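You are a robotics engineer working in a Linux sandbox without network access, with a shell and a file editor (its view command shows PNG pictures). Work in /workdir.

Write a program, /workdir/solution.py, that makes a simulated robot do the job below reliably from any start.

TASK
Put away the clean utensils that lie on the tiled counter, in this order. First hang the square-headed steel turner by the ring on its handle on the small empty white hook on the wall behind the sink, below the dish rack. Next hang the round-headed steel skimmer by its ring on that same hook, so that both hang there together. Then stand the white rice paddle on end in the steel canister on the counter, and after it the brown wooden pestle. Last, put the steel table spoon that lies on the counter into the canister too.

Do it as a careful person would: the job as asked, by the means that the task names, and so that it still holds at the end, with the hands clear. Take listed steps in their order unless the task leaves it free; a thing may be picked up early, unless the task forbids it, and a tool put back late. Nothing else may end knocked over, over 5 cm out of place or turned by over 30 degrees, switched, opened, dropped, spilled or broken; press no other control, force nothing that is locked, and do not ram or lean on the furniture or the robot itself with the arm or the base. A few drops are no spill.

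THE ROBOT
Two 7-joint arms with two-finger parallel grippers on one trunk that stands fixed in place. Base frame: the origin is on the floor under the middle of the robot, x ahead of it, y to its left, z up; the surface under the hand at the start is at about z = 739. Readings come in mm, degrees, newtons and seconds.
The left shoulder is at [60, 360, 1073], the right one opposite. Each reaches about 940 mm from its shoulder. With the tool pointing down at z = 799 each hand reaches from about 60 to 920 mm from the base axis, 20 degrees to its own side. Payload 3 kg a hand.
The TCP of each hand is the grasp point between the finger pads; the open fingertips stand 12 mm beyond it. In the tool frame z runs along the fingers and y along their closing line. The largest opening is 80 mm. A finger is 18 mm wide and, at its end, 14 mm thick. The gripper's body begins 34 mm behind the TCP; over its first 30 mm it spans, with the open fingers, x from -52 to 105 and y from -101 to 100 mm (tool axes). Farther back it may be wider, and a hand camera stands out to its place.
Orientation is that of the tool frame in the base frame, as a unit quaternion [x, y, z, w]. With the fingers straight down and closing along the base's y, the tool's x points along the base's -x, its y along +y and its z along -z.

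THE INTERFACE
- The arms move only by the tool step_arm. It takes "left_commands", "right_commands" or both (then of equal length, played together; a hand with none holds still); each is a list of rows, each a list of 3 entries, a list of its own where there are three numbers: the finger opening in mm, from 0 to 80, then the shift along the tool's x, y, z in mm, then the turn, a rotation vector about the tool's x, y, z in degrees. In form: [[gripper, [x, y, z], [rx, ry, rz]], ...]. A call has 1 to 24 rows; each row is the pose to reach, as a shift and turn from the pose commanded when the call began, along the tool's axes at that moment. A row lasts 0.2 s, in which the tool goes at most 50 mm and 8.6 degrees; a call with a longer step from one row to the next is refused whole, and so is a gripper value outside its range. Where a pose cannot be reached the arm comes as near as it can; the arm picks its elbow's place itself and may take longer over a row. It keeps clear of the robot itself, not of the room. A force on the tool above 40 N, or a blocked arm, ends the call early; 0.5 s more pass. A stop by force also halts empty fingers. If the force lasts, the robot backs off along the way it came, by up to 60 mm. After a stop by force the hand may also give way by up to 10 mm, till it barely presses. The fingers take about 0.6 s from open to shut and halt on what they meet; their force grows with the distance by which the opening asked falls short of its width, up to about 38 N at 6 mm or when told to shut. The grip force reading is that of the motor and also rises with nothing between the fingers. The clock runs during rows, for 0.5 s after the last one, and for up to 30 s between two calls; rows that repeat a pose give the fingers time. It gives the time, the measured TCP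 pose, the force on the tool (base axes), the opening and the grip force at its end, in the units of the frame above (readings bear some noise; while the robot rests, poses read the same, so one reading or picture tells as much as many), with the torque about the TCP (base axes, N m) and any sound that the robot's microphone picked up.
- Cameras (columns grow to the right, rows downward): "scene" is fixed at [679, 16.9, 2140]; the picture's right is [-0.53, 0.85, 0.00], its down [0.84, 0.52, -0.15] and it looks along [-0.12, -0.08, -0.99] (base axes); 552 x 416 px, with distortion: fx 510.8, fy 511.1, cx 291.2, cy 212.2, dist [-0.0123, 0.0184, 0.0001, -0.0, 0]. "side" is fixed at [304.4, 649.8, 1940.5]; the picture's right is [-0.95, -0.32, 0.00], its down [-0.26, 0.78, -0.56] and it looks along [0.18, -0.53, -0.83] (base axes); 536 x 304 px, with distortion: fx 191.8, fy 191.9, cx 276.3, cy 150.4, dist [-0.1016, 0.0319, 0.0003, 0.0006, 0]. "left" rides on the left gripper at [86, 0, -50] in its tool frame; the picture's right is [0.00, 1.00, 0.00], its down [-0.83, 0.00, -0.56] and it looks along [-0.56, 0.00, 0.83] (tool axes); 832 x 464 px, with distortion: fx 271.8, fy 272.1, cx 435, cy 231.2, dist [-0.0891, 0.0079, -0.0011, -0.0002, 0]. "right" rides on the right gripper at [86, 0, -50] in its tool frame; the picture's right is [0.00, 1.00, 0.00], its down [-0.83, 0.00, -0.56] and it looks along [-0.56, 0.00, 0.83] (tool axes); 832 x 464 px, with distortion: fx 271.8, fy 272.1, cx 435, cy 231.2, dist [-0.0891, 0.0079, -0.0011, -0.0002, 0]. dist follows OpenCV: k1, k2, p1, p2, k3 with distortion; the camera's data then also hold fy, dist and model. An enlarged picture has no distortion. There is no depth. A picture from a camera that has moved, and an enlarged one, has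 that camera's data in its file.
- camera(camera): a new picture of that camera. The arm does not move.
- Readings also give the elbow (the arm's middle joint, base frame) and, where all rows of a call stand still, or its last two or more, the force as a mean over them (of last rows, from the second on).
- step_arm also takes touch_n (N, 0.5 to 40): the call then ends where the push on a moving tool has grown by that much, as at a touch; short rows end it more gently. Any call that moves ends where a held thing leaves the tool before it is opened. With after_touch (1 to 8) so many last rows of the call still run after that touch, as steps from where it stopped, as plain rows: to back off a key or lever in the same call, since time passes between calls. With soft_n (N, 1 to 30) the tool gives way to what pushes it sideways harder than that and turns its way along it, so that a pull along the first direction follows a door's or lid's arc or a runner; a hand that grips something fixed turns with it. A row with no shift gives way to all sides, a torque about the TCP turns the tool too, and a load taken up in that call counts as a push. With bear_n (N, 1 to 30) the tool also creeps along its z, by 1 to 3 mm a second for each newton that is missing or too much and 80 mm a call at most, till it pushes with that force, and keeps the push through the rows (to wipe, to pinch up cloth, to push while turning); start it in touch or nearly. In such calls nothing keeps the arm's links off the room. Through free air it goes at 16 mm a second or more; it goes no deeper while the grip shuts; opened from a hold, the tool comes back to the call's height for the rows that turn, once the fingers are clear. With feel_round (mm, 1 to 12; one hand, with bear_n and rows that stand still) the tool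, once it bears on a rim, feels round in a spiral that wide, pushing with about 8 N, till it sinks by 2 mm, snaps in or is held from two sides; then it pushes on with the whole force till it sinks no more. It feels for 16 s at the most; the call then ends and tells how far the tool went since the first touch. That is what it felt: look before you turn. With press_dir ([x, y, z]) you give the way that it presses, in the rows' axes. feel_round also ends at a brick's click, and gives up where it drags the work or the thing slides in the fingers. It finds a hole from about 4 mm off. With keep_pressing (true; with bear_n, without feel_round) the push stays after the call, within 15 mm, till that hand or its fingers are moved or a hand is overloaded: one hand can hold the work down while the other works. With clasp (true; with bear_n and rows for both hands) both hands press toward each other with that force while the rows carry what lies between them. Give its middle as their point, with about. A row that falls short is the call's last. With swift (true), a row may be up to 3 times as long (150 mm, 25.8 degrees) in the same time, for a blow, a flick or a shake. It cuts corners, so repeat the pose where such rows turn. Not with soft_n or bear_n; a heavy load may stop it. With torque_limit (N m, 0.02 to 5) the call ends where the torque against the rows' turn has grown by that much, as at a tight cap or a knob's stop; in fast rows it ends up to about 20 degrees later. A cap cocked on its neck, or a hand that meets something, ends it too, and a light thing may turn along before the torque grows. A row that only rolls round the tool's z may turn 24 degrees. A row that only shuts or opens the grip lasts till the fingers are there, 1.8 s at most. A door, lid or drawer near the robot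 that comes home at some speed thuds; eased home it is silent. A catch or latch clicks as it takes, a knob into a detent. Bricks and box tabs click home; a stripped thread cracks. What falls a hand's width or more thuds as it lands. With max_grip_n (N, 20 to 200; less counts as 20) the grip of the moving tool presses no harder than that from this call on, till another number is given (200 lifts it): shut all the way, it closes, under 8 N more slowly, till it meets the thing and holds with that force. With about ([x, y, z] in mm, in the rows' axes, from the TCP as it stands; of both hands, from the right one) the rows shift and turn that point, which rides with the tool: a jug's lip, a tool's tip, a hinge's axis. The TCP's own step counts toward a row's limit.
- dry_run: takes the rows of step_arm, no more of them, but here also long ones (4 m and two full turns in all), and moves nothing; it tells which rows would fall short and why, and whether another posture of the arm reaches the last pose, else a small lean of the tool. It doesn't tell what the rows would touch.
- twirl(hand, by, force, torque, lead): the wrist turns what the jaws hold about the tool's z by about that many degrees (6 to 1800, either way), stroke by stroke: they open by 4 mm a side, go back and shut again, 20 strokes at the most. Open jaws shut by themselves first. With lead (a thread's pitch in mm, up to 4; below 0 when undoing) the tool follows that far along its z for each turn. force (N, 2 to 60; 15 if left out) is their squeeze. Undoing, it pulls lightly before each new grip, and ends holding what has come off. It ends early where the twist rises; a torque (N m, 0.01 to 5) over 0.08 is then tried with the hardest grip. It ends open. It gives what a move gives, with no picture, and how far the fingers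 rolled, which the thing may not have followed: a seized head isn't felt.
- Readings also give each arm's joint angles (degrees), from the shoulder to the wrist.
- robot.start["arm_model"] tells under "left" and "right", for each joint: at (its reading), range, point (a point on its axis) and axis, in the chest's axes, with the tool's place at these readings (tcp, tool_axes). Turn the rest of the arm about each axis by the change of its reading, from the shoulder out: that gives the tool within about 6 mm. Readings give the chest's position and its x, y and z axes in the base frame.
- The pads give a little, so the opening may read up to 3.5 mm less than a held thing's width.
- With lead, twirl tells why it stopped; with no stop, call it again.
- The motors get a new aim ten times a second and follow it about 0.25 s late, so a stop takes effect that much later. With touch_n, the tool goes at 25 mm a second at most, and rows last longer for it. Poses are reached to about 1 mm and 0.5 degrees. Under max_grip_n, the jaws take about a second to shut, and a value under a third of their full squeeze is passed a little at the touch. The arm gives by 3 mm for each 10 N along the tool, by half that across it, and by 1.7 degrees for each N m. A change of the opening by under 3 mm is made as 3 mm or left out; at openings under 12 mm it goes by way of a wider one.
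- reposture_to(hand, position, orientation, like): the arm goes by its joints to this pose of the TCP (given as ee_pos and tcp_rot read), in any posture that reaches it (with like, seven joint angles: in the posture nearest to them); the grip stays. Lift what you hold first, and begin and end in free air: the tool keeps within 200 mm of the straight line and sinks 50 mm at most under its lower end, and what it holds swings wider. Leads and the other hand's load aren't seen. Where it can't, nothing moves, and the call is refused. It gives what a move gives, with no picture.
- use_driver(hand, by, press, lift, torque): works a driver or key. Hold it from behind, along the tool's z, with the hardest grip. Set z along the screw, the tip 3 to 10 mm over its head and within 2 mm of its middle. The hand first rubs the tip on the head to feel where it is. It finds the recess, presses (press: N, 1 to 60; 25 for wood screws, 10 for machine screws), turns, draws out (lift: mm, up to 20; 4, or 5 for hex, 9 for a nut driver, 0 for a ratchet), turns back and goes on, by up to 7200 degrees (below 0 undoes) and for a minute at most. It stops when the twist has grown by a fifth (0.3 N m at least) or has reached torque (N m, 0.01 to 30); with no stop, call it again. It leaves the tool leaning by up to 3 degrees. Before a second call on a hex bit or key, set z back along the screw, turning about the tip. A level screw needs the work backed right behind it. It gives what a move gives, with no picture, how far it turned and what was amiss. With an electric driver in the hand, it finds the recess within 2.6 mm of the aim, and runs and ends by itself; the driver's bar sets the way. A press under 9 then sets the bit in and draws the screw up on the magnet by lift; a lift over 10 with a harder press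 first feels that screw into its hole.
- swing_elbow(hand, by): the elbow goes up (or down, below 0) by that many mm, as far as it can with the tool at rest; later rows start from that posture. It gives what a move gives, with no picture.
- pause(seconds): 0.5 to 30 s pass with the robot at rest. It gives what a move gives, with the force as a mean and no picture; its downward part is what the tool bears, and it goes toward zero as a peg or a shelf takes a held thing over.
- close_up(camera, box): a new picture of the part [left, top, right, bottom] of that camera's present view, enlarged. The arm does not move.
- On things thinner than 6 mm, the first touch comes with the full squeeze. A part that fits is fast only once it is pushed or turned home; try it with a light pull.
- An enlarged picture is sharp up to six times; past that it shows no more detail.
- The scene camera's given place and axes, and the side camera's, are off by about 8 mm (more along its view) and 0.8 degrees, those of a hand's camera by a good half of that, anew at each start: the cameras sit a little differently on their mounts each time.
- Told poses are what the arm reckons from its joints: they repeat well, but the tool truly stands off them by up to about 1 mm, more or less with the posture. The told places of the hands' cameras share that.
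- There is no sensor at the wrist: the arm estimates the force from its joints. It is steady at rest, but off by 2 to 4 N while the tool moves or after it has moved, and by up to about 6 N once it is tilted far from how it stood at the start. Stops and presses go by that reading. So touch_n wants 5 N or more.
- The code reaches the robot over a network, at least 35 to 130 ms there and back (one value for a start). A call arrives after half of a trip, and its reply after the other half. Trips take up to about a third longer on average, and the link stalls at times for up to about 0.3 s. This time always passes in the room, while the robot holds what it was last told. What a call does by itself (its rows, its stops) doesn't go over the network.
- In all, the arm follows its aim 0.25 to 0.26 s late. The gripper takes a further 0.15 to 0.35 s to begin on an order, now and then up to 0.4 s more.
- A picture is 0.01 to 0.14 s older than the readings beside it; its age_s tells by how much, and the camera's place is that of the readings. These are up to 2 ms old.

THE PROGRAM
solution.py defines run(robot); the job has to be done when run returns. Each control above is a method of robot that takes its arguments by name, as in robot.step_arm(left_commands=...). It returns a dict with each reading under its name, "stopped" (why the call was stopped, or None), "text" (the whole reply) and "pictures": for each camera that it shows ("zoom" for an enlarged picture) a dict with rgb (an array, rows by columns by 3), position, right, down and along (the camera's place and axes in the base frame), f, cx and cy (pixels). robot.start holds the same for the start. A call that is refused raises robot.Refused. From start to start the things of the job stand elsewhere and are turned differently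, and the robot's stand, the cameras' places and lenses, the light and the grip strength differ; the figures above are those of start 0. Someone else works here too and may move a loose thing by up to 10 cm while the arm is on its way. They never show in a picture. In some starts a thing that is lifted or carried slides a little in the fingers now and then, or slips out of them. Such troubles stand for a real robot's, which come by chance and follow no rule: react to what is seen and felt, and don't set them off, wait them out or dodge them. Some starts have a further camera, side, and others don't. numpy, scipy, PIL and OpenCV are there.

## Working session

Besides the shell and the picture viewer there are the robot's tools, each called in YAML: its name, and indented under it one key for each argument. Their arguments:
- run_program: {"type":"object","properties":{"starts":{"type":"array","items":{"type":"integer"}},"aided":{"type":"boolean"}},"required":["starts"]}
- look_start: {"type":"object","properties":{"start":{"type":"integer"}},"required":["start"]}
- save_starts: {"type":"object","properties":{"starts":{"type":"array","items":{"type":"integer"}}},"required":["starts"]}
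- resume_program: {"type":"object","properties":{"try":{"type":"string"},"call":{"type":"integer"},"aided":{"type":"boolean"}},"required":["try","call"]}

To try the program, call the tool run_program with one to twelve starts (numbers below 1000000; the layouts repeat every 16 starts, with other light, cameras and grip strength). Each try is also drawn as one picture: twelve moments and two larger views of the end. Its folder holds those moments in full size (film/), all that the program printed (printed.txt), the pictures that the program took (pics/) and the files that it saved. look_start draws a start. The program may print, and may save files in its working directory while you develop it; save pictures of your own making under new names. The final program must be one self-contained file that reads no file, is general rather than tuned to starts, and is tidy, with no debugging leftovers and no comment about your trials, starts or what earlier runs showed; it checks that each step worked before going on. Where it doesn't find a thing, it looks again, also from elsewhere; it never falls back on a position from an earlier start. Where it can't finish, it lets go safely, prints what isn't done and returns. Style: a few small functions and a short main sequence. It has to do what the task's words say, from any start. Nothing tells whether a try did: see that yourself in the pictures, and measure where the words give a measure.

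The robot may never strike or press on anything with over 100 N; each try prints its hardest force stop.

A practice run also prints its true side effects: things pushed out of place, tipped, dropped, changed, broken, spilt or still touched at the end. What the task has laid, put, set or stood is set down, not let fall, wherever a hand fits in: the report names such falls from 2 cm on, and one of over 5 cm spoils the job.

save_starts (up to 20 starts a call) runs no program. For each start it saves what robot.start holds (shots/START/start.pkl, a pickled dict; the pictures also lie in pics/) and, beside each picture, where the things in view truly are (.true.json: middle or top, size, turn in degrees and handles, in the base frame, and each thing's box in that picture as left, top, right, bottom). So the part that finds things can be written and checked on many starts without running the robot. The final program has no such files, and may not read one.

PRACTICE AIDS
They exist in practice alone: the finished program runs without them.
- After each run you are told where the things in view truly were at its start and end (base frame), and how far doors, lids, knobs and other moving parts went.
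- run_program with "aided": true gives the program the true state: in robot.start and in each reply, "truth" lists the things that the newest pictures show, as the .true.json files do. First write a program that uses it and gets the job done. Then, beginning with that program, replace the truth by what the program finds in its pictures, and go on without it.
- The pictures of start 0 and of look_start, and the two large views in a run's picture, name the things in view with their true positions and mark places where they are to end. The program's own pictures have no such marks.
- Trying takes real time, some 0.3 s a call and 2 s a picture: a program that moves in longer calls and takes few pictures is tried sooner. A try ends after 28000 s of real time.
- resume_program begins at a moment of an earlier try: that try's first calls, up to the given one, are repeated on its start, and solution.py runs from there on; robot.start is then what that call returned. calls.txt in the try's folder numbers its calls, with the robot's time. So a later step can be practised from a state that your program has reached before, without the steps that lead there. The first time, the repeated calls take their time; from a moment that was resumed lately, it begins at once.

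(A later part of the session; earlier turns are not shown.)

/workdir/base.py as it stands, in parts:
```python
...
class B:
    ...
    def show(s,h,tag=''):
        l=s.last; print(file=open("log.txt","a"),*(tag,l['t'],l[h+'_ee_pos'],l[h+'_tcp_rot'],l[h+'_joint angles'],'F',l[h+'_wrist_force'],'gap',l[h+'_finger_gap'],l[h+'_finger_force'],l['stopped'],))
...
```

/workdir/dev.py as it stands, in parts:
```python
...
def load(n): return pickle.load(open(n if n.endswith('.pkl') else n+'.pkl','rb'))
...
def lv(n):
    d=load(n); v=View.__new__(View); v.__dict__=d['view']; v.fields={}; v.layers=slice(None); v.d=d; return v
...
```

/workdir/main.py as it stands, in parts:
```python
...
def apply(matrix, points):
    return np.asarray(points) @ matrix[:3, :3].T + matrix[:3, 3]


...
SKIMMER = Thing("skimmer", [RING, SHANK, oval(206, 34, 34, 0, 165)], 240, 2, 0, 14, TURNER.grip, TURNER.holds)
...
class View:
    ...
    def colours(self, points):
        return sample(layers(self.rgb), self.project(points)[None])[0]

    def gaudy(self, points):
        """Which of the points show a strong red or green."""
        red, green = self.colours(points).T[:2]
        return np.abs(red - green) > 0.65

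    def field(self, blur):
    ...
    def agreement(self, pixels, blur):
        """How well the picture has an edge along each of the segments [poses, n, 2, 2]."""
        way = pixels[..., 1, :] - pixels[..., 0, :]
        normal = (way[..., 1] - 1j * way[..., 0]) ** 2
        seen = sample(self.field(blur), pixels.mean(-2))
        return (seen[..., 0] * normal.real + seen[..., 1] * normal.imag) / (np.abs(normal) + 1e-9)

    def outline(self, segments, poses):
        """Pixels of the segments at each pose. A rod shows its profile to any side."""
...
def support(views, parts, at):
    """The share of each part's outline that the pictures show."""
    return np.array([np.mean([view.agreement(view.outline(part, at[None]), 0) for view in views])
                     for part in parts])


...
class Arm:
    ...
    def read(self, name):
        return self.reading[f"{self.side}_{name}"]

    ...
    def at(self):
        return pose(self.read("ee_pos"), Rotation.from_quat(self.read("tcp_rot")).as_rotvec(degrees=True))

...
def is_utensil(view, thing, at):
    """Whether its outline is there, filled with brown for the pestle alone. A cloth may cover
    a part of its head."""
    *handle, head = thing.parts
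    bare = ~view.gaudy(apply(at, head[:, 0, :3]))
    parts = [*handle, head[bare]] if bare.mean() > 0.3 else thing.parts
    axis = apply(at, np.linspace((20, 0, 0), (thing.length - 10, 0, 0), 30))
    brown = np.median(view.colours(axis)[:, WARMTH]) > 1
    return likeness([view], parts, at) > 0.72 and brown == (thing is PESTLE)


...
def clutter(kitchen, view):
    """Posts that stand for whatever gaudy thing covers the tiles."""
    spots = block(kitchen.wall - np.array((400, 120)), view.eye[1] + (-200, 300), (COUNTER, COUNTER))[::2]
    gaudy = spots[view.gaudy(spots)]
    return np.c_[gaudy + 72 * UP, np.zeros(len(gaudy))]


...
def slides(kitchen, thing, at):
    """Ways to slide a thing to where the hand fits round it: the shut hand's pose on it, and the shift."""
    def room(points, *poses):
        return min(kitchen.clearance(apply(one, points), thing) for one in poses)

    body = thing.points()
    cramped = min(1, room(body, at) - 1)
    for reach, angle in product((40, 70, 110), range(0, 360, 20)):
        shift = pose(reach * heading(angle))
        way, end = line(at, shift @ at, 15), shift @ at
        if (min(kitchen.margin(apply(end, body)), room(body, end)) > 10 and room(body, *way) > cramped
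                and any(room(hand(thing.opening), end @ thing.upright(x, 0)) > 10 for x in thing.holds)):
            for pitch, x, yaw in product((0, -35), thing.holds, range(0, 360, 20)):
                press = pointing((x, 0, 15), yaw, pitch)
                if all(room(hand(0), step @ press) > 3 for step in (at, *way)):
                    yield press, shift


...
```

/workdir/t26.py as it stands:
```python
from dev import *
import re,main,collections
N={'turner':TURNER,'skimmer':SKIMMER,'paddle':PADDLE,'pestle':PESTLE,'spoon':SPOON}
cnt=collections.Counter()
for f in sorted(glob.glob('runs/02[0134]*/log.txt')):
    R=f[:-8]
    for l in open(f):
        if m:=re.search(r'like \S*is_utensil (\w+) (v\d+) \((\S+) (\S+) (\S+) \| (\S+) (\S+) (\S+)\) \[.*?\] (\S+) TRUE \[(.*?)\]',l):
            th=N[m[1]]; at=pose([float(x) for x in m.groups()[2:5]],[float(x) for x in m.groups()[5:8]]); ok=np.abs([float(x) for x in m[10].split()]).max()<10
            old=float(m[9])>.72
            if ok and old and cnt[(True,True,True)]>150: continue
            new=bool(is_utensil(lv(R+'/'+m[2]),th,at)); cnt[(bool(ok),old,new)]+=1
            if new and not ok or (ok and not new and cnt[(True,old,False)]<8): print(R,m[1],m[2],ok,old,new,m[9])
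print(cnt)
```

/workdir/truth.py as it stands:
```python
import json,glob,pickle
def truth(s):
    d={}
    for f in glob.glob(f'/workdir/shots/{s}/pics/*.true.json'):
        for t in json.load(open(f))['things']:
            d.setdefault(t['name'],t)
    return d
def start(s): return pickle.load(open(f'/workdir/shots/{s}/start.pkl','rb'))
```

```bash
cd /workdir && cat > t27.py <<'E'
from dev import *
for n in ('024_start73/v162','024_start73/v168','024_start73/v175','024_start70/v156','024_start70/v162','024_start70/v169'):
    v=lv('runs/'+n); at=pickle.load(open('runs/'+n+'.fit','rb'))['at']; h=SKIMMER.parts[-1]
    c=v.colours(apply(at,h[:,0,:3])); print(n,support([v],SKIMMER.parts,at)); print('  rg',(c[:,0]-c[:,1]).round(1)); print('  ag',v.agreement(v.outline(h,at[None]),0)[0].round(1))
E
python3 t27.py
```

```text
024_start73/v162 [0.75 0.85 0.32]
  rg [-0.4 -0.4 -0.1  0.   0.   0.   0.   0.   0.   0.   0.1  0.   0.   0.  -0.4 -0.4 -0.4 -0.4 -0.4 -0.4 -0.3 -0.4 -0.4 -0.4 -0.3 -0.4 -0.4 -0.3]
  ag [-0.6 -0.5  1.   1.   1.   1.   1.   1.   1.   1.   1.   1.   1.   1.  -0.4 -0.7  0.1 -0.8  0.1  0.7 -0.6  0.3  0.   0.8  0.  -0.7 -0.  -0.6]
024_start73/v168 [0.69 0.88 0.43]
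  rg [-0.4 -0.4 -0.1  0.   0.   0.   0.   0.   0.   0.   0.   0.   0.   0.  -0.4 -0.4 -0.4 -0.4 -0.4 -0.4 -0.4 -0.4 -0.4 -0.4 -0.3 -0.3 -0.4 -0.4]
  ag [ 0.6  0.8  0.9  1.   1.   1.   1.   1.   1.   1.   1.   1.   1.   1.  -0.3 -0.1  0.7 -0.7 -0.2  0.3 -0.5  0.1 -0.1 -0.2  0.7 -0.7  0.1 -0.3]
024_start73/v175 [0.78 0.89 0.48]
  rg [-0.4 -0.4 -0.2  0.   0.   0.   0.   0.   0.   0.   0.   0.   0.   0.1 -0.4 -0.3 -0.4 -0.4 -0.4 -0.3 -0.4 -0.4 -0.3 -0.4 -0.4 -0.4 -0.3 -0.4]
  ag [ 0.2 -0.3  1.   1.   1.   1.   1.   1.   1.   1.   1.   1.   1.   1.  -0.4  0.8 -0.3  0.7  0.3  0.6 -0.3  0.8 -0.4 -0.4 -0.   0.1  0.8 -0.6]
024_start70/v156 [0.86 0.86 0.47]
  rg [-0.4 -0.4 -0.  -0.  -0.  -0.  -0.  -0.  -0.  -0.  -0.  -0.  -0.  -0.  -0.4 -0.4 -0.4 -0.4 -0.4 -0.4 -0.4 -0.4 -0.4 -0.4 -0.  -0.  -0.  -0. ]
  ag [-0.2 -0.9  0.7  1.   1.   1.   1.   1.   1.   1.   1.   1.   1.   0.9 -0.4  0.3 -0.5 -0.3  0.2  0.  -0.5  0.3 -0.4  0.2  0.9  1.   1.   0.9]
024_start70/v162 [0.82 0.86 0.57]
  rg [-0.4 -0.4 -0.  -0.  -0.  -0.  -0.  -0.  -0.  -0.  -0.  -0.  -0.  -0.  -0.4 -0.4 -0.4 -0.4 -0.4 -0.4 -0.4 -0.4 -0.4 -0.4 -0.  -0.  -0.  -0. ]
  ag [ 0.5 -0.9  0.1  0.9  0.9  0.9  1.   0.9  1.   1.   1.   0.9  0.8  0.7  0.2  0.4 -0.2  0.5  0.5  0.2  0.   0.5 -0.4  0.9  0.9  1.   0.9  1. ]
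024_start70/v169 [0.9  0.87 0.52]
  rg [-0.4 -0.4 -0.  -0.  -0.  -0.  -0.  -0.  -0.  -0.  -0.  -0.  -0.  -0.  -0.4 -0.5 -0.4 -0.4 -0.4 -0.4 -0.4 -0.4 -0.4 -0.4 -0.  -0.  -0.  -0. ]
  ag [ 0.4 -0.9  0.8  1.   1.   1.   1.   1.   1.   1.   1.   1.   1.   1.   0.5  0.2 -0.6 -0.2 -0.4 -0.6  0.3  0.3 -0.2  0.5  0.8  1.   1.   0.9]
```

```bash
cd /workdir && python3 - <<'E'
s=open('main.py').read()
s=s.replace('''    def gaudy(self, points):
        """Which of the points show a strong red or green."""
        red, green = self.colours(points).T[:2]
        return np.abs(red - green) > 0.65
''','''    def tint(self, points):
        """How strongly red or green the points show."""
        red, green = self.colours(points).T[:2]
        return np.abs(red - green)
''')
s=s.replace("bare = ~view.gaudy(apply(at, head[:, 0, :3]))","bare = view.tint(apply(at, head[:, 0, :3])) < 0.25")
s=s.replace("spots[view.gaudy(spots)]","spots[view.tint(spots) > 0.65]")
s=s.replace("product((40, 70, 110), range(0, 360, 20))","product((40, 70, 110), range(80, 281, 20))")
open('main.py','w').write(s)
E
sed -i 's/cnt\[(True,True,True)\]>150/cnt[(True,True,True)]>900/' t26.py; python3 t26.py; export OMP_NUM_THREADS=1; (timeout 400 python3 t24.py 4 300 > v/o4.txt &  timeout 400 python3 t24.py 2 200 > v/o2.txt; wait); cat v/o4.txt v/o2.txt | grep Counter; python3 t8.py
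```

```text
Counter({(True, True, True): 471, (False, False, False): 279, (True, False, True): 44})
spoon Counter({'work': 138, 'up': 137, 'slide-up': 17, 'NONE': 6, 'slide-work': 2})
rice paddle Counter({'up': 98, 'work': 76, 'NONE': 11, 'slide-up': 10, 'slide-work': 5})
0 turner s-0  | kimmer s-0  | paddle s-0 (90, 0)->(-447 379 45) | pestle s-0  | spoon s-0  1.9
1 turner s-0  | kimmer s-0  | paddle s-0 (90, 0)->(-430 231 90) | pestle s-40 (50, 0)->(-411 385 45) | spoon s-0  3.7
2 turner s-0  | kimmer s-0 (100, 0)->(-463 37 -20) | paddle s-0 (70, 0)->(-430 271 90) | pestle s-0  | spoon s-0  2.0
3 turner s-0  | kimmer s-0  | paddle s-0 (90, 0)->(-380 701 -90) | pestle s12  | spoon s-0  2.9
4 turner s-0  | kimmer s-0  | paddle s-0 (90, 0)->(-405 231 90) | pestle s12  | spoon s-0 (75, 0)->(-407 389 45) 5.4
5 turner s-0  | kimmer s-0  | paddle s-0 (90, 0)->(-417 633 -45) | pestle s-0  | spoon s-0  2.1
6 turner s-0  | kimmer s-0  | paddle s-0  | pestle s-0  | spoon s-0  0.4
7 turner s-0  | kimmer s-0  | paddle s-0  | pestle s-0  | spoon s-0  0.3
8 turner s-0  | kimmer s-0  | paddle s-0 (90, 0)->(-447 379 45) | pestle s-0  | spoon s-24  4.7
9 turner s-0  | kimmer s-0  | paddle s-0  | pestle s-40 (50, 0)->(-411 385 45) | spoon s-0 (75, 0)->(-407 389 45) 3.4
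10 turner s-0  | kimmer s-0 (20, 0)->(-463 37 -20) | paddle s-0 (90, 0)->(-447 379 45) | pestle s-0  | spoon s12  3.2
11 turner s-0  | kimmer s-0  | paddle s-0  | pestle s-0  | spoon s-0 (75, 0)->(-407 389 45) 1.2
12 turner s-0  | kimmer s-0  | paddle s-0 (90, 0)->(-430 231 90) | pestle s12  | spoon s-0 (75, 0)->(-407 389 45) 5.1
13 turner s-0  | kimmer s-0  | paddle s-0 (90, 0)->(-417 633 -45) | pestle s-0  | spoon s-0  2.2
14 turner s-0  | kimmer s-0  | paddle s-0 (90, 0)->(-405 271 90) | pestle s12  | spoon s-0 (75, 180)->(-407 389 45) 5.7
15 turner s-0  | kimmer s-0  | paddle s-0 (90, 0)->(-430 271 90) | pestle s-0  | spoon s-24  2.5
```

```bash
cd /workdir && cp main.py main_v6.py && cp main.py solution.py && python3 -c "import solution" && python3 -m pyflakes main.py 2>&1 | head
```

```text
python3.13: No module named pyflakes
```

run_program:
  starts: [106,107,108,109,110,111]

```text
start 106: the program ran to its end; ended at 663 s after 364 calls; force stops 0; side effects: none; picture: runs/025_start106/film.png
truly, at the start (base frame, mm): steel turner middle [561.0, -30.0, 741.0], turned -90.0 degrees; white hook top [871.0, -454.0, 1175.0], turned -90.0 degrees; steel skimmer middle [563.0, 100.0, 741.0], turned -90.0 degrees; rice paddle middle [451.0, 376.0, 744.0], turned 94.0 degrees; rack pot top [574.0, 214.0, 743.0], turned 18.0 degrees; pestle middle [643.0, 413.0, 759.0], turned -90.0 degrees; table spoon middle [492.0, 574.0, 741.0], turned 35.0 degrees; steel canister middle [574.0, 214.0, 802.0], turned 18.0 degrees; rice bowl middle [760.0, -185.0, 1379.0], turned -90.0 degrees; rice bowl middle [760.0, -249.0, 1379.0], turned -90.0 degrees; rice bowl middle [760.0, -313.0, 1379.0], turned -90.0 degrees; rice bowl middle [760.0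, -377.0, 1379.0], turned -90.0 degrees; small cup middle [720.0, -442.0, 1353.0], turned 110.0 degrees; steel dipper middle [852.0, 212.0, 1262.0], turned 0.0 degrees; towel loop middle [866.0, 122.0, 1381.0], turned -90.0 degrees
truly, at the end (base frame, mm): steel turner middle [877.0, -455.0, 1056.0], turned 99.0 degrees; steel skimmer middle [869.0, -455.0, 1054.0], turned 100.0 degrees; rice paddle middle [597.0, 171.0, 835.0], turned 116.0 degrees; rack pot top [574.0, 214.0, 743.0], turned 18.0 degrees; pestle middle [596.0, 208.0, 829.0], turned -35.0 degrees; table spoon middle [529.0, 209.0, 820.0], turned 41.0 degrees; steel canister middle [574.0, 214.0, 802.0], turned 18.0 degrees; bag of garlic middle [789.0, 672.0, 1160.0], turned -90.0 degrees; hand towel middle [866.0, 485.0, 1158.0], its own corners [[851.0, 550.0, 1059.0], [864.0, 418.0, 1107.0], [875.0, 428.0, 1069.0], [885.0, 546.0, 1107.0]], 17% lying open; plastic colander middle [766.0, 570.0, 774.0], turned -90.0 degrees; steel dipper middle [852.0, 212.0, 1262.0], turned 0.0 degrees; kitchen tap spout middle [786.0, -260.0, 976.0], turned to 0.0 degrees (shut -45.0, open 25.0); small cup middle [720.0, -442.0, 1353.0], turned 110.0 degrees
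truly, parts that move: kitchen tap spout turns from -45 (shut) to 25 (open) degrees: 0 at the start, 0 to 0 on the way, 0 at the end; kitchen tap lever turns from 0 (shut) to 50 (open) degrees: 0 at the start, 0 to 0 on the way, 0 at the end
All five utensils are put away.

start 107: the program ran to its end; ended at 572 s after 296 calls; force stops 0; side effects: none; picture: runs/025_start107/film.png
truly, at the start (base frame, mm): steel turner middle [511.0, -80.0, 741.0], turned -90.0 degrees; white hook top [821.0, -504.0, 1175.0], turned -90.0 degrees; steel skimmer middle [513.0, 50.0, 741.0], turned -90.0 degrees; rice paddle middle [439.0, 217.0, 744.0], turned 93.0 degrees; rack pot top [639.0, 182.0, 743.0], turned -166.0 degrees; pestle middle [593.0, 363.0, 759.0], turned -90.0 degrees; table spoon middle [430.0, 537.0, 741.0], turned -147.0 degrees; steel canister middle [639.0, 182.0, 802.0], turned -166.0 degrees; steel dipper middle [802.0, 162.0, 1262.0], turned 0.0 degrees; rice bowl middle [710.0, -235.0, 1379.0], turned -90.0 degrees; towel loop middle [816.0, 435.0, 1375.0], turned -90.0 degrees; hand towel middle [816.0, 435.0, 1158.0], its own corners [[801.0, 500.0, 1059.0], [814.0, 368.0, 1107.0], [825.0, 378.0, 1069.0], [835.0, 496.0, 1107.0]], 17% lying open; rice bowl middle [710.0, -299.0, 1379.0], turned -90.0 degrees; towel loop middle [816.0, 72.0, 1381.0], turned -90.0 degrees; hand towel middle [812.0, 69.0, 1187.0], its own corners [[789.0, 115.0, 1139.0], [806.0, 4.0, 1051.0], [816.0, 72.0, 1367.0], [832.0, 114.0, 1130.0]], 19% lying open; rice bowl middle [710.0, -363.0, 1379.0], turned -90.0 degrees
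truly, at the end (base frame, mm): steel turner middle [827.0, -504.0, 1056.0], turned 100.0 degrees; white hook top [821.0, -504.0, 1175.0], turned -90.0 degrees; steel skimmer middle [814.0, -504.0, 1054.0], turned 101.0 degrees; rice paddle middle [668.0, 145.0, 833.0], turned 127.0 degrees; rack pot top [639.0, 182.0, 743.0], turned -166.0 degrees; pestle middle [661.0, 183.0, 829.0], turned -38.0 degrees; table spoon middle [631.0, 163.0, 805.0], turned 133.0 degrees; steel canister middle [639.0, 182.0, 802.0], turned -166.0 degrees; bag of garlic middle [739.0, 622.0, 1160.0], turned -90.0 degrees; hand towel middle [816.0, 435.0, 1158.0], its own corners [[801.0, 500.0, 1059.0], [814.0, 368.0, 1107.0], [825.0, 378.0, 1069.0], [835.0, 496.0, 1107.0]], 17% lying open; kitchen tap spout middle [736.0, -310.0, 976.0], turned to 0.0 degrees (shut -45.0, open 25.0); plastic colander middle [716.0, 520.0, 774.0], turned -90.0 degrees; steel dipper middle [802.0, 162.0, 1262.0], turned 0.0 degrees; rice bowl middle [710.0, -299.0, 1379.0], turned -90.0 degrees; small cup middle [670.0, -492.0, 1353.0], turned 110.0 degrees; rice bowl middle [710.0, -235.0, 1379.0], turned -90.0 degrees
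truly, parts that move: kitchen tap spout turns from -45 (shut) to 25 (open) degrees: 0 at the start, 0 to 0 on the way, 0 at the end; kitchen tap lever turns from 0 (shut) to 50 (open) degrees: 0 at the start, 0 to 0 on the way, 0 at the end
All five utensils are put away.

start 108: the program ran to its end; ended at 724 s after 380 calls; force stops 0; side effects: none; picture: runs/025_start108/film.png
truly, at the start (base frame, mm): steel turner middle [511.0, -30.0, 741.0], turned -90.0 degrees; white hook top [821.0, -454.0, 1175.0], turned -90.0 degrees; steel skimmer middle [513.0, 100.0, 741.0], turned -90.0 degrees; rice paddle middle [460.0, 260.0, 744.0], turned -90.0 degrees; rack pot top [630.0, 215.0, 743.0], turned 67.0 degrees; pestle middle [593.0, 413.0, 759.0], turned -90.0 degrees; table spoon middle [403.0, 497.0, 741.0], turned 41.0 degrees; steel canister middle [630.0, 215.0, 802.0], turned 67.0 degrees; rice bowl middle [710.0, -185.0, 1379.0], turned -90.0 degrees; steel dipper middle [802.0, 212.0, 1262.0], turned 0.0 degrees; rice bowl middle [710.0, -249.0, 1379.0], turned -90.0 degrees; towel loop middle [816.0, 122.0, 1381.0], turned -90.0 degrees; rice bowl middle [710.0, -313.0, 1379.0], turned -90.0 degrees; hand towel middle [812.0, 119.0, 1187.0], its own corners [[789.0, 165.0, 1139.0], [806.0, 54.0, 1051.0], [816.0, 122.0, 1367.0], [832.0, 164.0, 1130.0]], 19% lying open; towel loop middle [816.0, 485.0, 1375.0], turned -90.0 degrees; rice bowl middle [710.0, -377.0, 1379.0], turned -90.0 degrees
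truly, at the end (base frame, mm): steel turner middle [828.0, -454.0, 1056.0], turned 100.0 degrees; steel skimmer middle [820.0, -454.0, 1054.0], turned 100.0 degrees; rice paddle middle [656.0, 178.0, 833.0], turned 136.0 degrees; rack pot top [630.0, 215.0, 743.0], turned 67.0 degrees; pestle middle [649.0, 211.0, 828.0], turned -36.0 degrees; table spoon middle [622.0, 193.0, 805.0], turned 137.0 degrees; steel canister middle [630.0, 215.0, 802.0], turned 67.0 degrees; bag of garlic middle [739.0, 672.0, 1160.0], turned -90.0 degrees; hand towel middle [816.0, 485.0, 1158.0], its own corners [[801.0, 550.0, 1059.0], [814.0, 418.0, 1107.0], [825.0, 428.0, 1069.0], [835.0, 546.0, 1107.0]], 17% lying open; kitchen tap spout middle [736.0, -260.0, 976.0], turned to 0.0 degrees (shut -45.0, open 25.0); plastic colander middle [716.0, 570.0, 774.0], turned -90.0 degrees; steel dipper middle [802.0, 212.0, 1262.0], turned 0.0 degrees; small cup middle [670.0, -442.0, 1353.0], turned 110.0 degrees; rice bowl middle [710.0, -313.0, 1379.0], turned -90.0 degrees; rice bowl middle [710.0, -249.0, 1379.0], turned -90.0 degrees; rice bowl middle [710.0, -377.0, 1379.0], turned -90.0 degrees
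truly, parts that move: kitchen tap spout turns from -45 (shut) to 25 (open) degrees: 0 at the start, 0 to 0 on the way, 0 at the end; kitchen tap lever turns from 0 (shut) to 50 (open) degrees: 0 at the start, 0 to 0 on the way, 0 at the end
Trying again: the spoon is not in the hand
All five utensils are put away.

start 109: the program ran to its end; ended at 582 s after 299 calls; force stops 0; side effects: none; picture: runs/025_start109/film.png
truly, at the start (base frame, mm): steel turner middle [561.0, -30.0, 741.0], turned -90.0 degrees; white hook top [871.0, -454.0, 1175.0], turned -90.0 degrees; steel skimmer middle [563.0, 100.0, 741.0], turned -90.0 degrees; rice paddle middle [500.0, 210.0, 744.0], turned 153.0 degrees; rack pot top [727.0, 253.0, 743.0], turned 0.0 degrees; pestle middle [643.0, 413.0, 759.0], turned -90.0 degrees; table spoon middle [492.0, 376.0, 741.0], turned 93.0 degrees; steel canister middle [727.0, 253.0, 802.0], turned 0.0 degrees; steel dipper middle [852.0, 212.0, 1262.0], turned 0.0 degrees; rice bowl middle [760.0, -185.0, 1379.0], turned -90.0 degrees; rice bowl middle [760.0, -249.0, 1379.0], turned -90.0 degrees; hand towel middle [866.0, 485.0, 1158.0], its own corners [[851.0, 550.0, 1059.0], [864.0, 418.0, 1107.0], [875.0, 428.0, 1069.0], [885.0, 546.0, 1107.0]], 17% lying open; rice bowl middle [760.0, -313.0, 1379.0], turned -90.0 degrees; hand towel middle [862.0, 119.0, 1187.0], its own corners [[839.0, 165.0, 1139.0], [856.0, 54.0, 1051.0], [866.0, 122.0, 1367.0], [882.0, 164.0, 1130.0]], 19% lying open; towel loop middle [866.0, 122.0, 1381.0], turned -90.0 degrees; rice bowl middle [760.0, -377.0, 1379.0], turned -90.0 degrees
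truly, at the end (base frame, mm): steel turner middle [881.0, -454.0, 1057.0], turned 99.0 degrees; steel skimmer middle [869.0, -455.0, 1054.0], turned 99.0 degrees; rice paddle middle [755.0, 218.0, 832.0], turned 131.0 degrees; rack pot top [727.0, 253.0, 743.0], turned 0.0 degrees; pestle middle [749.0, 254.0, 829.0], turned -40.0 degrees; table spoon middle [719.0, 233.0, 805.0], turned 135.0 degrees; steel canister middle [727.0, 253.0, 802.0], turned 0.0 degrees; hand towel middle [866.0, 485.0, 1158.0], its own corners [[851.0, 550.0, 1059.0], [864.0, 418.0, 1107.0], [875.0, 428.0, 1069.0], [885.0, 546.0, 1107.0]], 17% lying open; bag of garlic middle [789.0, 672.0, 1160.0], turned -90.0 degrees; plastic colander middle [766.0, 570.0, 774.0], turned -90.0 degrees; steel dipper middle [852.0, 212.0, 1262.0], turned 0.0 degrees; kitchen tap spout middle [786.0, -260.0, 976.0], turned to 0.0 degrees (shut -45.0, open 25.0); small cup middle [720.0, -442.0, 1353.0], turned 110.0 degrees
truly, parts that move: kitchen tap spout turns from -45 (shut) to 25 (open) degrees: 0 at the start, 0 to 0 on the way, 0 at the end; kitchen tap lever turns from 0 (shut) to 50 (open) degrees: 0 at the start, 0 to 0 on the way, 0 at the end; infrared hob dial turns from 0 (shut) to 180 (open) degrees: 0 at the start, 0 to 0 on the way, 0 at the end
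All five utensils are put away.

start 110: the program ran to its end; ended at 669 s after 352 calls; force stops 0; side effects: none; picture: runs/025_start110/film.png
truly, at the start (base frame, mm): steel turner middle [461.0, -30.0, 741.0], turned -90.0 degrees; white hook top [771.0, -454.0, 1175.0], turned -90.0 degrees; steel skimmer middle [463.0, 100.0, 741.0], turned -90.0 degrees; rice paddle middle [377.0, 220.0, 744.0], turned 5.0 degrees; rack pot top [591.0, 265.0, 743.0], turned -47.0 degrees; pestle middle [543.0, 412.0, 759.0], turned -90.0 degrees; table spoon middle [449.0, 519.0, 741.0], turned 167.0 degrees; steel canister middle [591.0, 265.0, 802.0], turned -47.0 degrees; rice bowl middle [660.0, -185.0, 1379.0], turned -90.0 degrees; rice bowl middle [660.0, -249.0, 1379.0], turned -90.0 degrees; hand towel middle [766.0, 485.0, 1158.0], its own corners [[751.0, 549.0, 1059.0], [764.0, 417.0, 1107.0], [775.0, 428.0, 1069.0], [785.0, 545.0, 1107.0]], 17% lying open; steel dipper middle [752.0, 212.0, 1262.0], turned 0.0 degrees; rice bowl middle [660.0, -313.0, 1379.0], turned -90.0 degrees; towel loop middle [766.0, 122.0, 1381.0], turned -90.0 degrees; rice bowl middle [660.0, -377.0, 1379.0], turned -90.0 degrees; hand towel middle [762.0, 119.0, 1187.0], its own corners [[739.0, 165.0, 1139.0], [756.0, 54.0, 1051.0], [766.0, 122.0, 1367.0], [782.0, 164.0, 1130.0]], 19% lying open
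truly, at the end (base frame, mm): steel turner middle [781.0, -454.0, 1057.0], turned 93.0 degrees; white hook top [771.0, -454.0, 1175.0], turned -90.0 degrees; steel skimmer middle [766.0, -455.0, 1054.0], turned 101.0 degrees; rice paddle middle [617.0, 226.0, 833.0], turned 129.0 degrees; rack pot top [591.0, 265.0, 743.0], turned -47.0 degrees; pestle middle [612.0, 262.0, 829.0], turned -31.0 degrees; table spoon middle [586.0, 241.0, 807.0], turned 133.0 degrees; steel canister middle [591.0, 265.0, 802.0], turned -47.0 degrees; kitchen tap spout middle [686.0, -260.0, 976.0], turned to 0.0 degrees (shut -45.0, open 25.0); bag of garlic middle [689.0, 672.0, 1160.0], turned -90.0 degrees; hand towel middle [766.0, 485.0, 1158.0], its own corners [[751.0, 549.0, 1059.0], [764.0, 417.0, 1107.0], [775.0, 428.0, 1069.0], [785.0, 545.0, 1107.0]], 17% lying open; small cup middle [620.0, -443.0, 1353.0], turned 110.0 degrees; plastic colander middle [667.0, 570.0, 774.0], turned -90.0 degrees; rice bowl middle [660.0, -313.0, 1379.0], turned -90.0 degrees; rice bowl middle [660.0, -249.0, 1379.0], turned -90.0 degrees; rice bowl middle [660.0, -377.0, 1379.0], turned -90.0 degrees
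truly, parts that move: kitchen tap spout turns from -45 (shut) to 25 (open) degrees: 0 at the start, 0 to 0 on the way, 0 at the end; kitchen tap lever turns from 0 (shut) to 50 (open) degrees: 0 at the start, 0 to 0 on the way, 0 at the end
All five utensils are put away.

start 111: the program ran to its end; ended at 639 s after 343 calls; force stops 0; side effects: none; picture: runs/025_start111/film.png
truly, at the start (base frame, mm): steel turner middle [511.0, -80.0, 741.0], turned -90.0 degrees; white hook top [821.0, -504.0, 1175.0], turned -90.0 degrees; steel skimmer middle [513.0, 50.0, 741.0], turned -90.0 degrees; rice paddle middle [431.0, 183.0, 744.0], turned 154.0 degrees; rack pot top [633.0, 191.0, 743.0], turned 70.0 degrees; pestle middle [593.0, 363.0, 759.0], turned -90.0 degrees; table spoon middle [466.0, 473.0, 741.0], turned 12.0 degrees; steel canister middle [633.0, 191.0, 802.0], turned 70.0 degrees; rice bowl middle [710.0, -235.0, 1379.0], turned -90.0 degrees; rice bowl middle [710.0, -299.0, 1379.0], turned -90.0 degrees; rice bowl middle [710.0, -363.0, 1379.0], turned -90.0 degrees; towel loop middle [816.0, 72.0, 1381.0], turned -90.0 degrees; hand towel middle [812.0, 69.0, 1187.0], its own corners [[789.0, 115.0, 1139.0], [806.0, 4.0, 1051.0], [816.0, 72.0, 1367.0], [832.0, 114.0, 1130.0]], 19% lying open; rice bowl middle [710.0, -427.0, 1379.0], turned -90.0 degrees; steel dipper middle [802.0, 162.0, 1262.0], turned 0.0 degrees; tea cup middle [750.0, -223.0, 1603.0], turned -90.0 degrees
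truly, at the end (base frame, mm): steel turner middle [824.0, -504.0, 1056.0], turned 100.0 degrees; white hook top [821.0, -504.0, 1175.0], turned -90.0 degrees; steel skimmer middle [815.0, -504.0, 1054.0], turned 101.0 degrees; rice paddle middle [658.0, 151.0, 833.0], turned 130.0 degrees; pestle middle [654.0, 187.0, 829.0], turned -29.0 degrees; table spoon middle [627.0, 166.0, 807.0], turned 134.0 degrees; steel canister middle [633.0, 191.0, 802.0], turned 70.0 degrees; bag of garlic middle [739.0, 622.0, 1160.0], turned -90.0 degrees; hand towel middle [816.0, 435.0, 1158.0], its own corners [[801.0, 500.0, 1059.0], [814.0, 368.0, 1107.0], [825.0, 378.0, 1069.0], [835.0, 496.0, 1107.0]], 17% lying open; kitchen tap spout middle [736.0, -310.0, 976.0], turned to 0.0 degrees (shut -45.0, open 25.0); plastic colander middle [716.0, 520.0, 774.0], turned -90.0 degrees; steel dipper middle [802.0, 162.0, 1262.0], turned 0.0 degrees; rice bowl middle [710.0, -299.0, 1379.0], turned -90.0 degrees; rice bowl middle [710.0, -235.0, 1379.0], turned -90.0 degrees; small cup middle [670.0, -492.0, 1353.0], turned 110.0 degrees; rice bowl middle [710.0, -363.0, 1379.0], turned -90.0 degrees
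truly, parts that move: kitchen tap spout turns from -45 (shut) to 25 (open) degrees: 0 at the start, 0 to 0 on the way, 0 at the end; kitchen tap lever turns from 0 (shut) to 50 (open) degrees: 0 at the start, 0 to 0 on the way, 0 at the end
Trying again: the rice paddle is not in the hand
Trying again: the spoon is not in the hand
All five utensils are put away.
```

```bash
cd /workdir
python3 - <<'E'
import glob,cv2,numpy as np
R='/workdir/runs/025_start106/pics/'
f=sorted(glob.glob(R+'*_left.png'),key=lambda p:int(p.split('/')[-1].split('_')[0]))[-1]
z=sorted(glob.glob(R+'*_right.png'),key=lambda p:int(p.split('/')[-1].split('_')[0]))[-1]
n=int(z.split('/')[-1].split('_')[0]); z=glob.glob(R+'%03d_zoom.png'%(n+1))[0]
a=cv2.imread(f)[90:330,100:420]; a=cv2.resize(a,None,fx=1.75,fy=1.75,interpolation=cv2.INTER_CUBIC); b=cv2.imread(z); b=cv2.resize(b,(int(b.shape[1]*420/b.shape[0]),420))[:,200:560]
cv2.imwrite('/workdir/v/m.png',np.hstack([a,b])); print(f,z)
E
```

```text
/workdir/runs/025_start106/pics/404_left.png /workdir/runs/025_start106/pics/193_zoom.png
```

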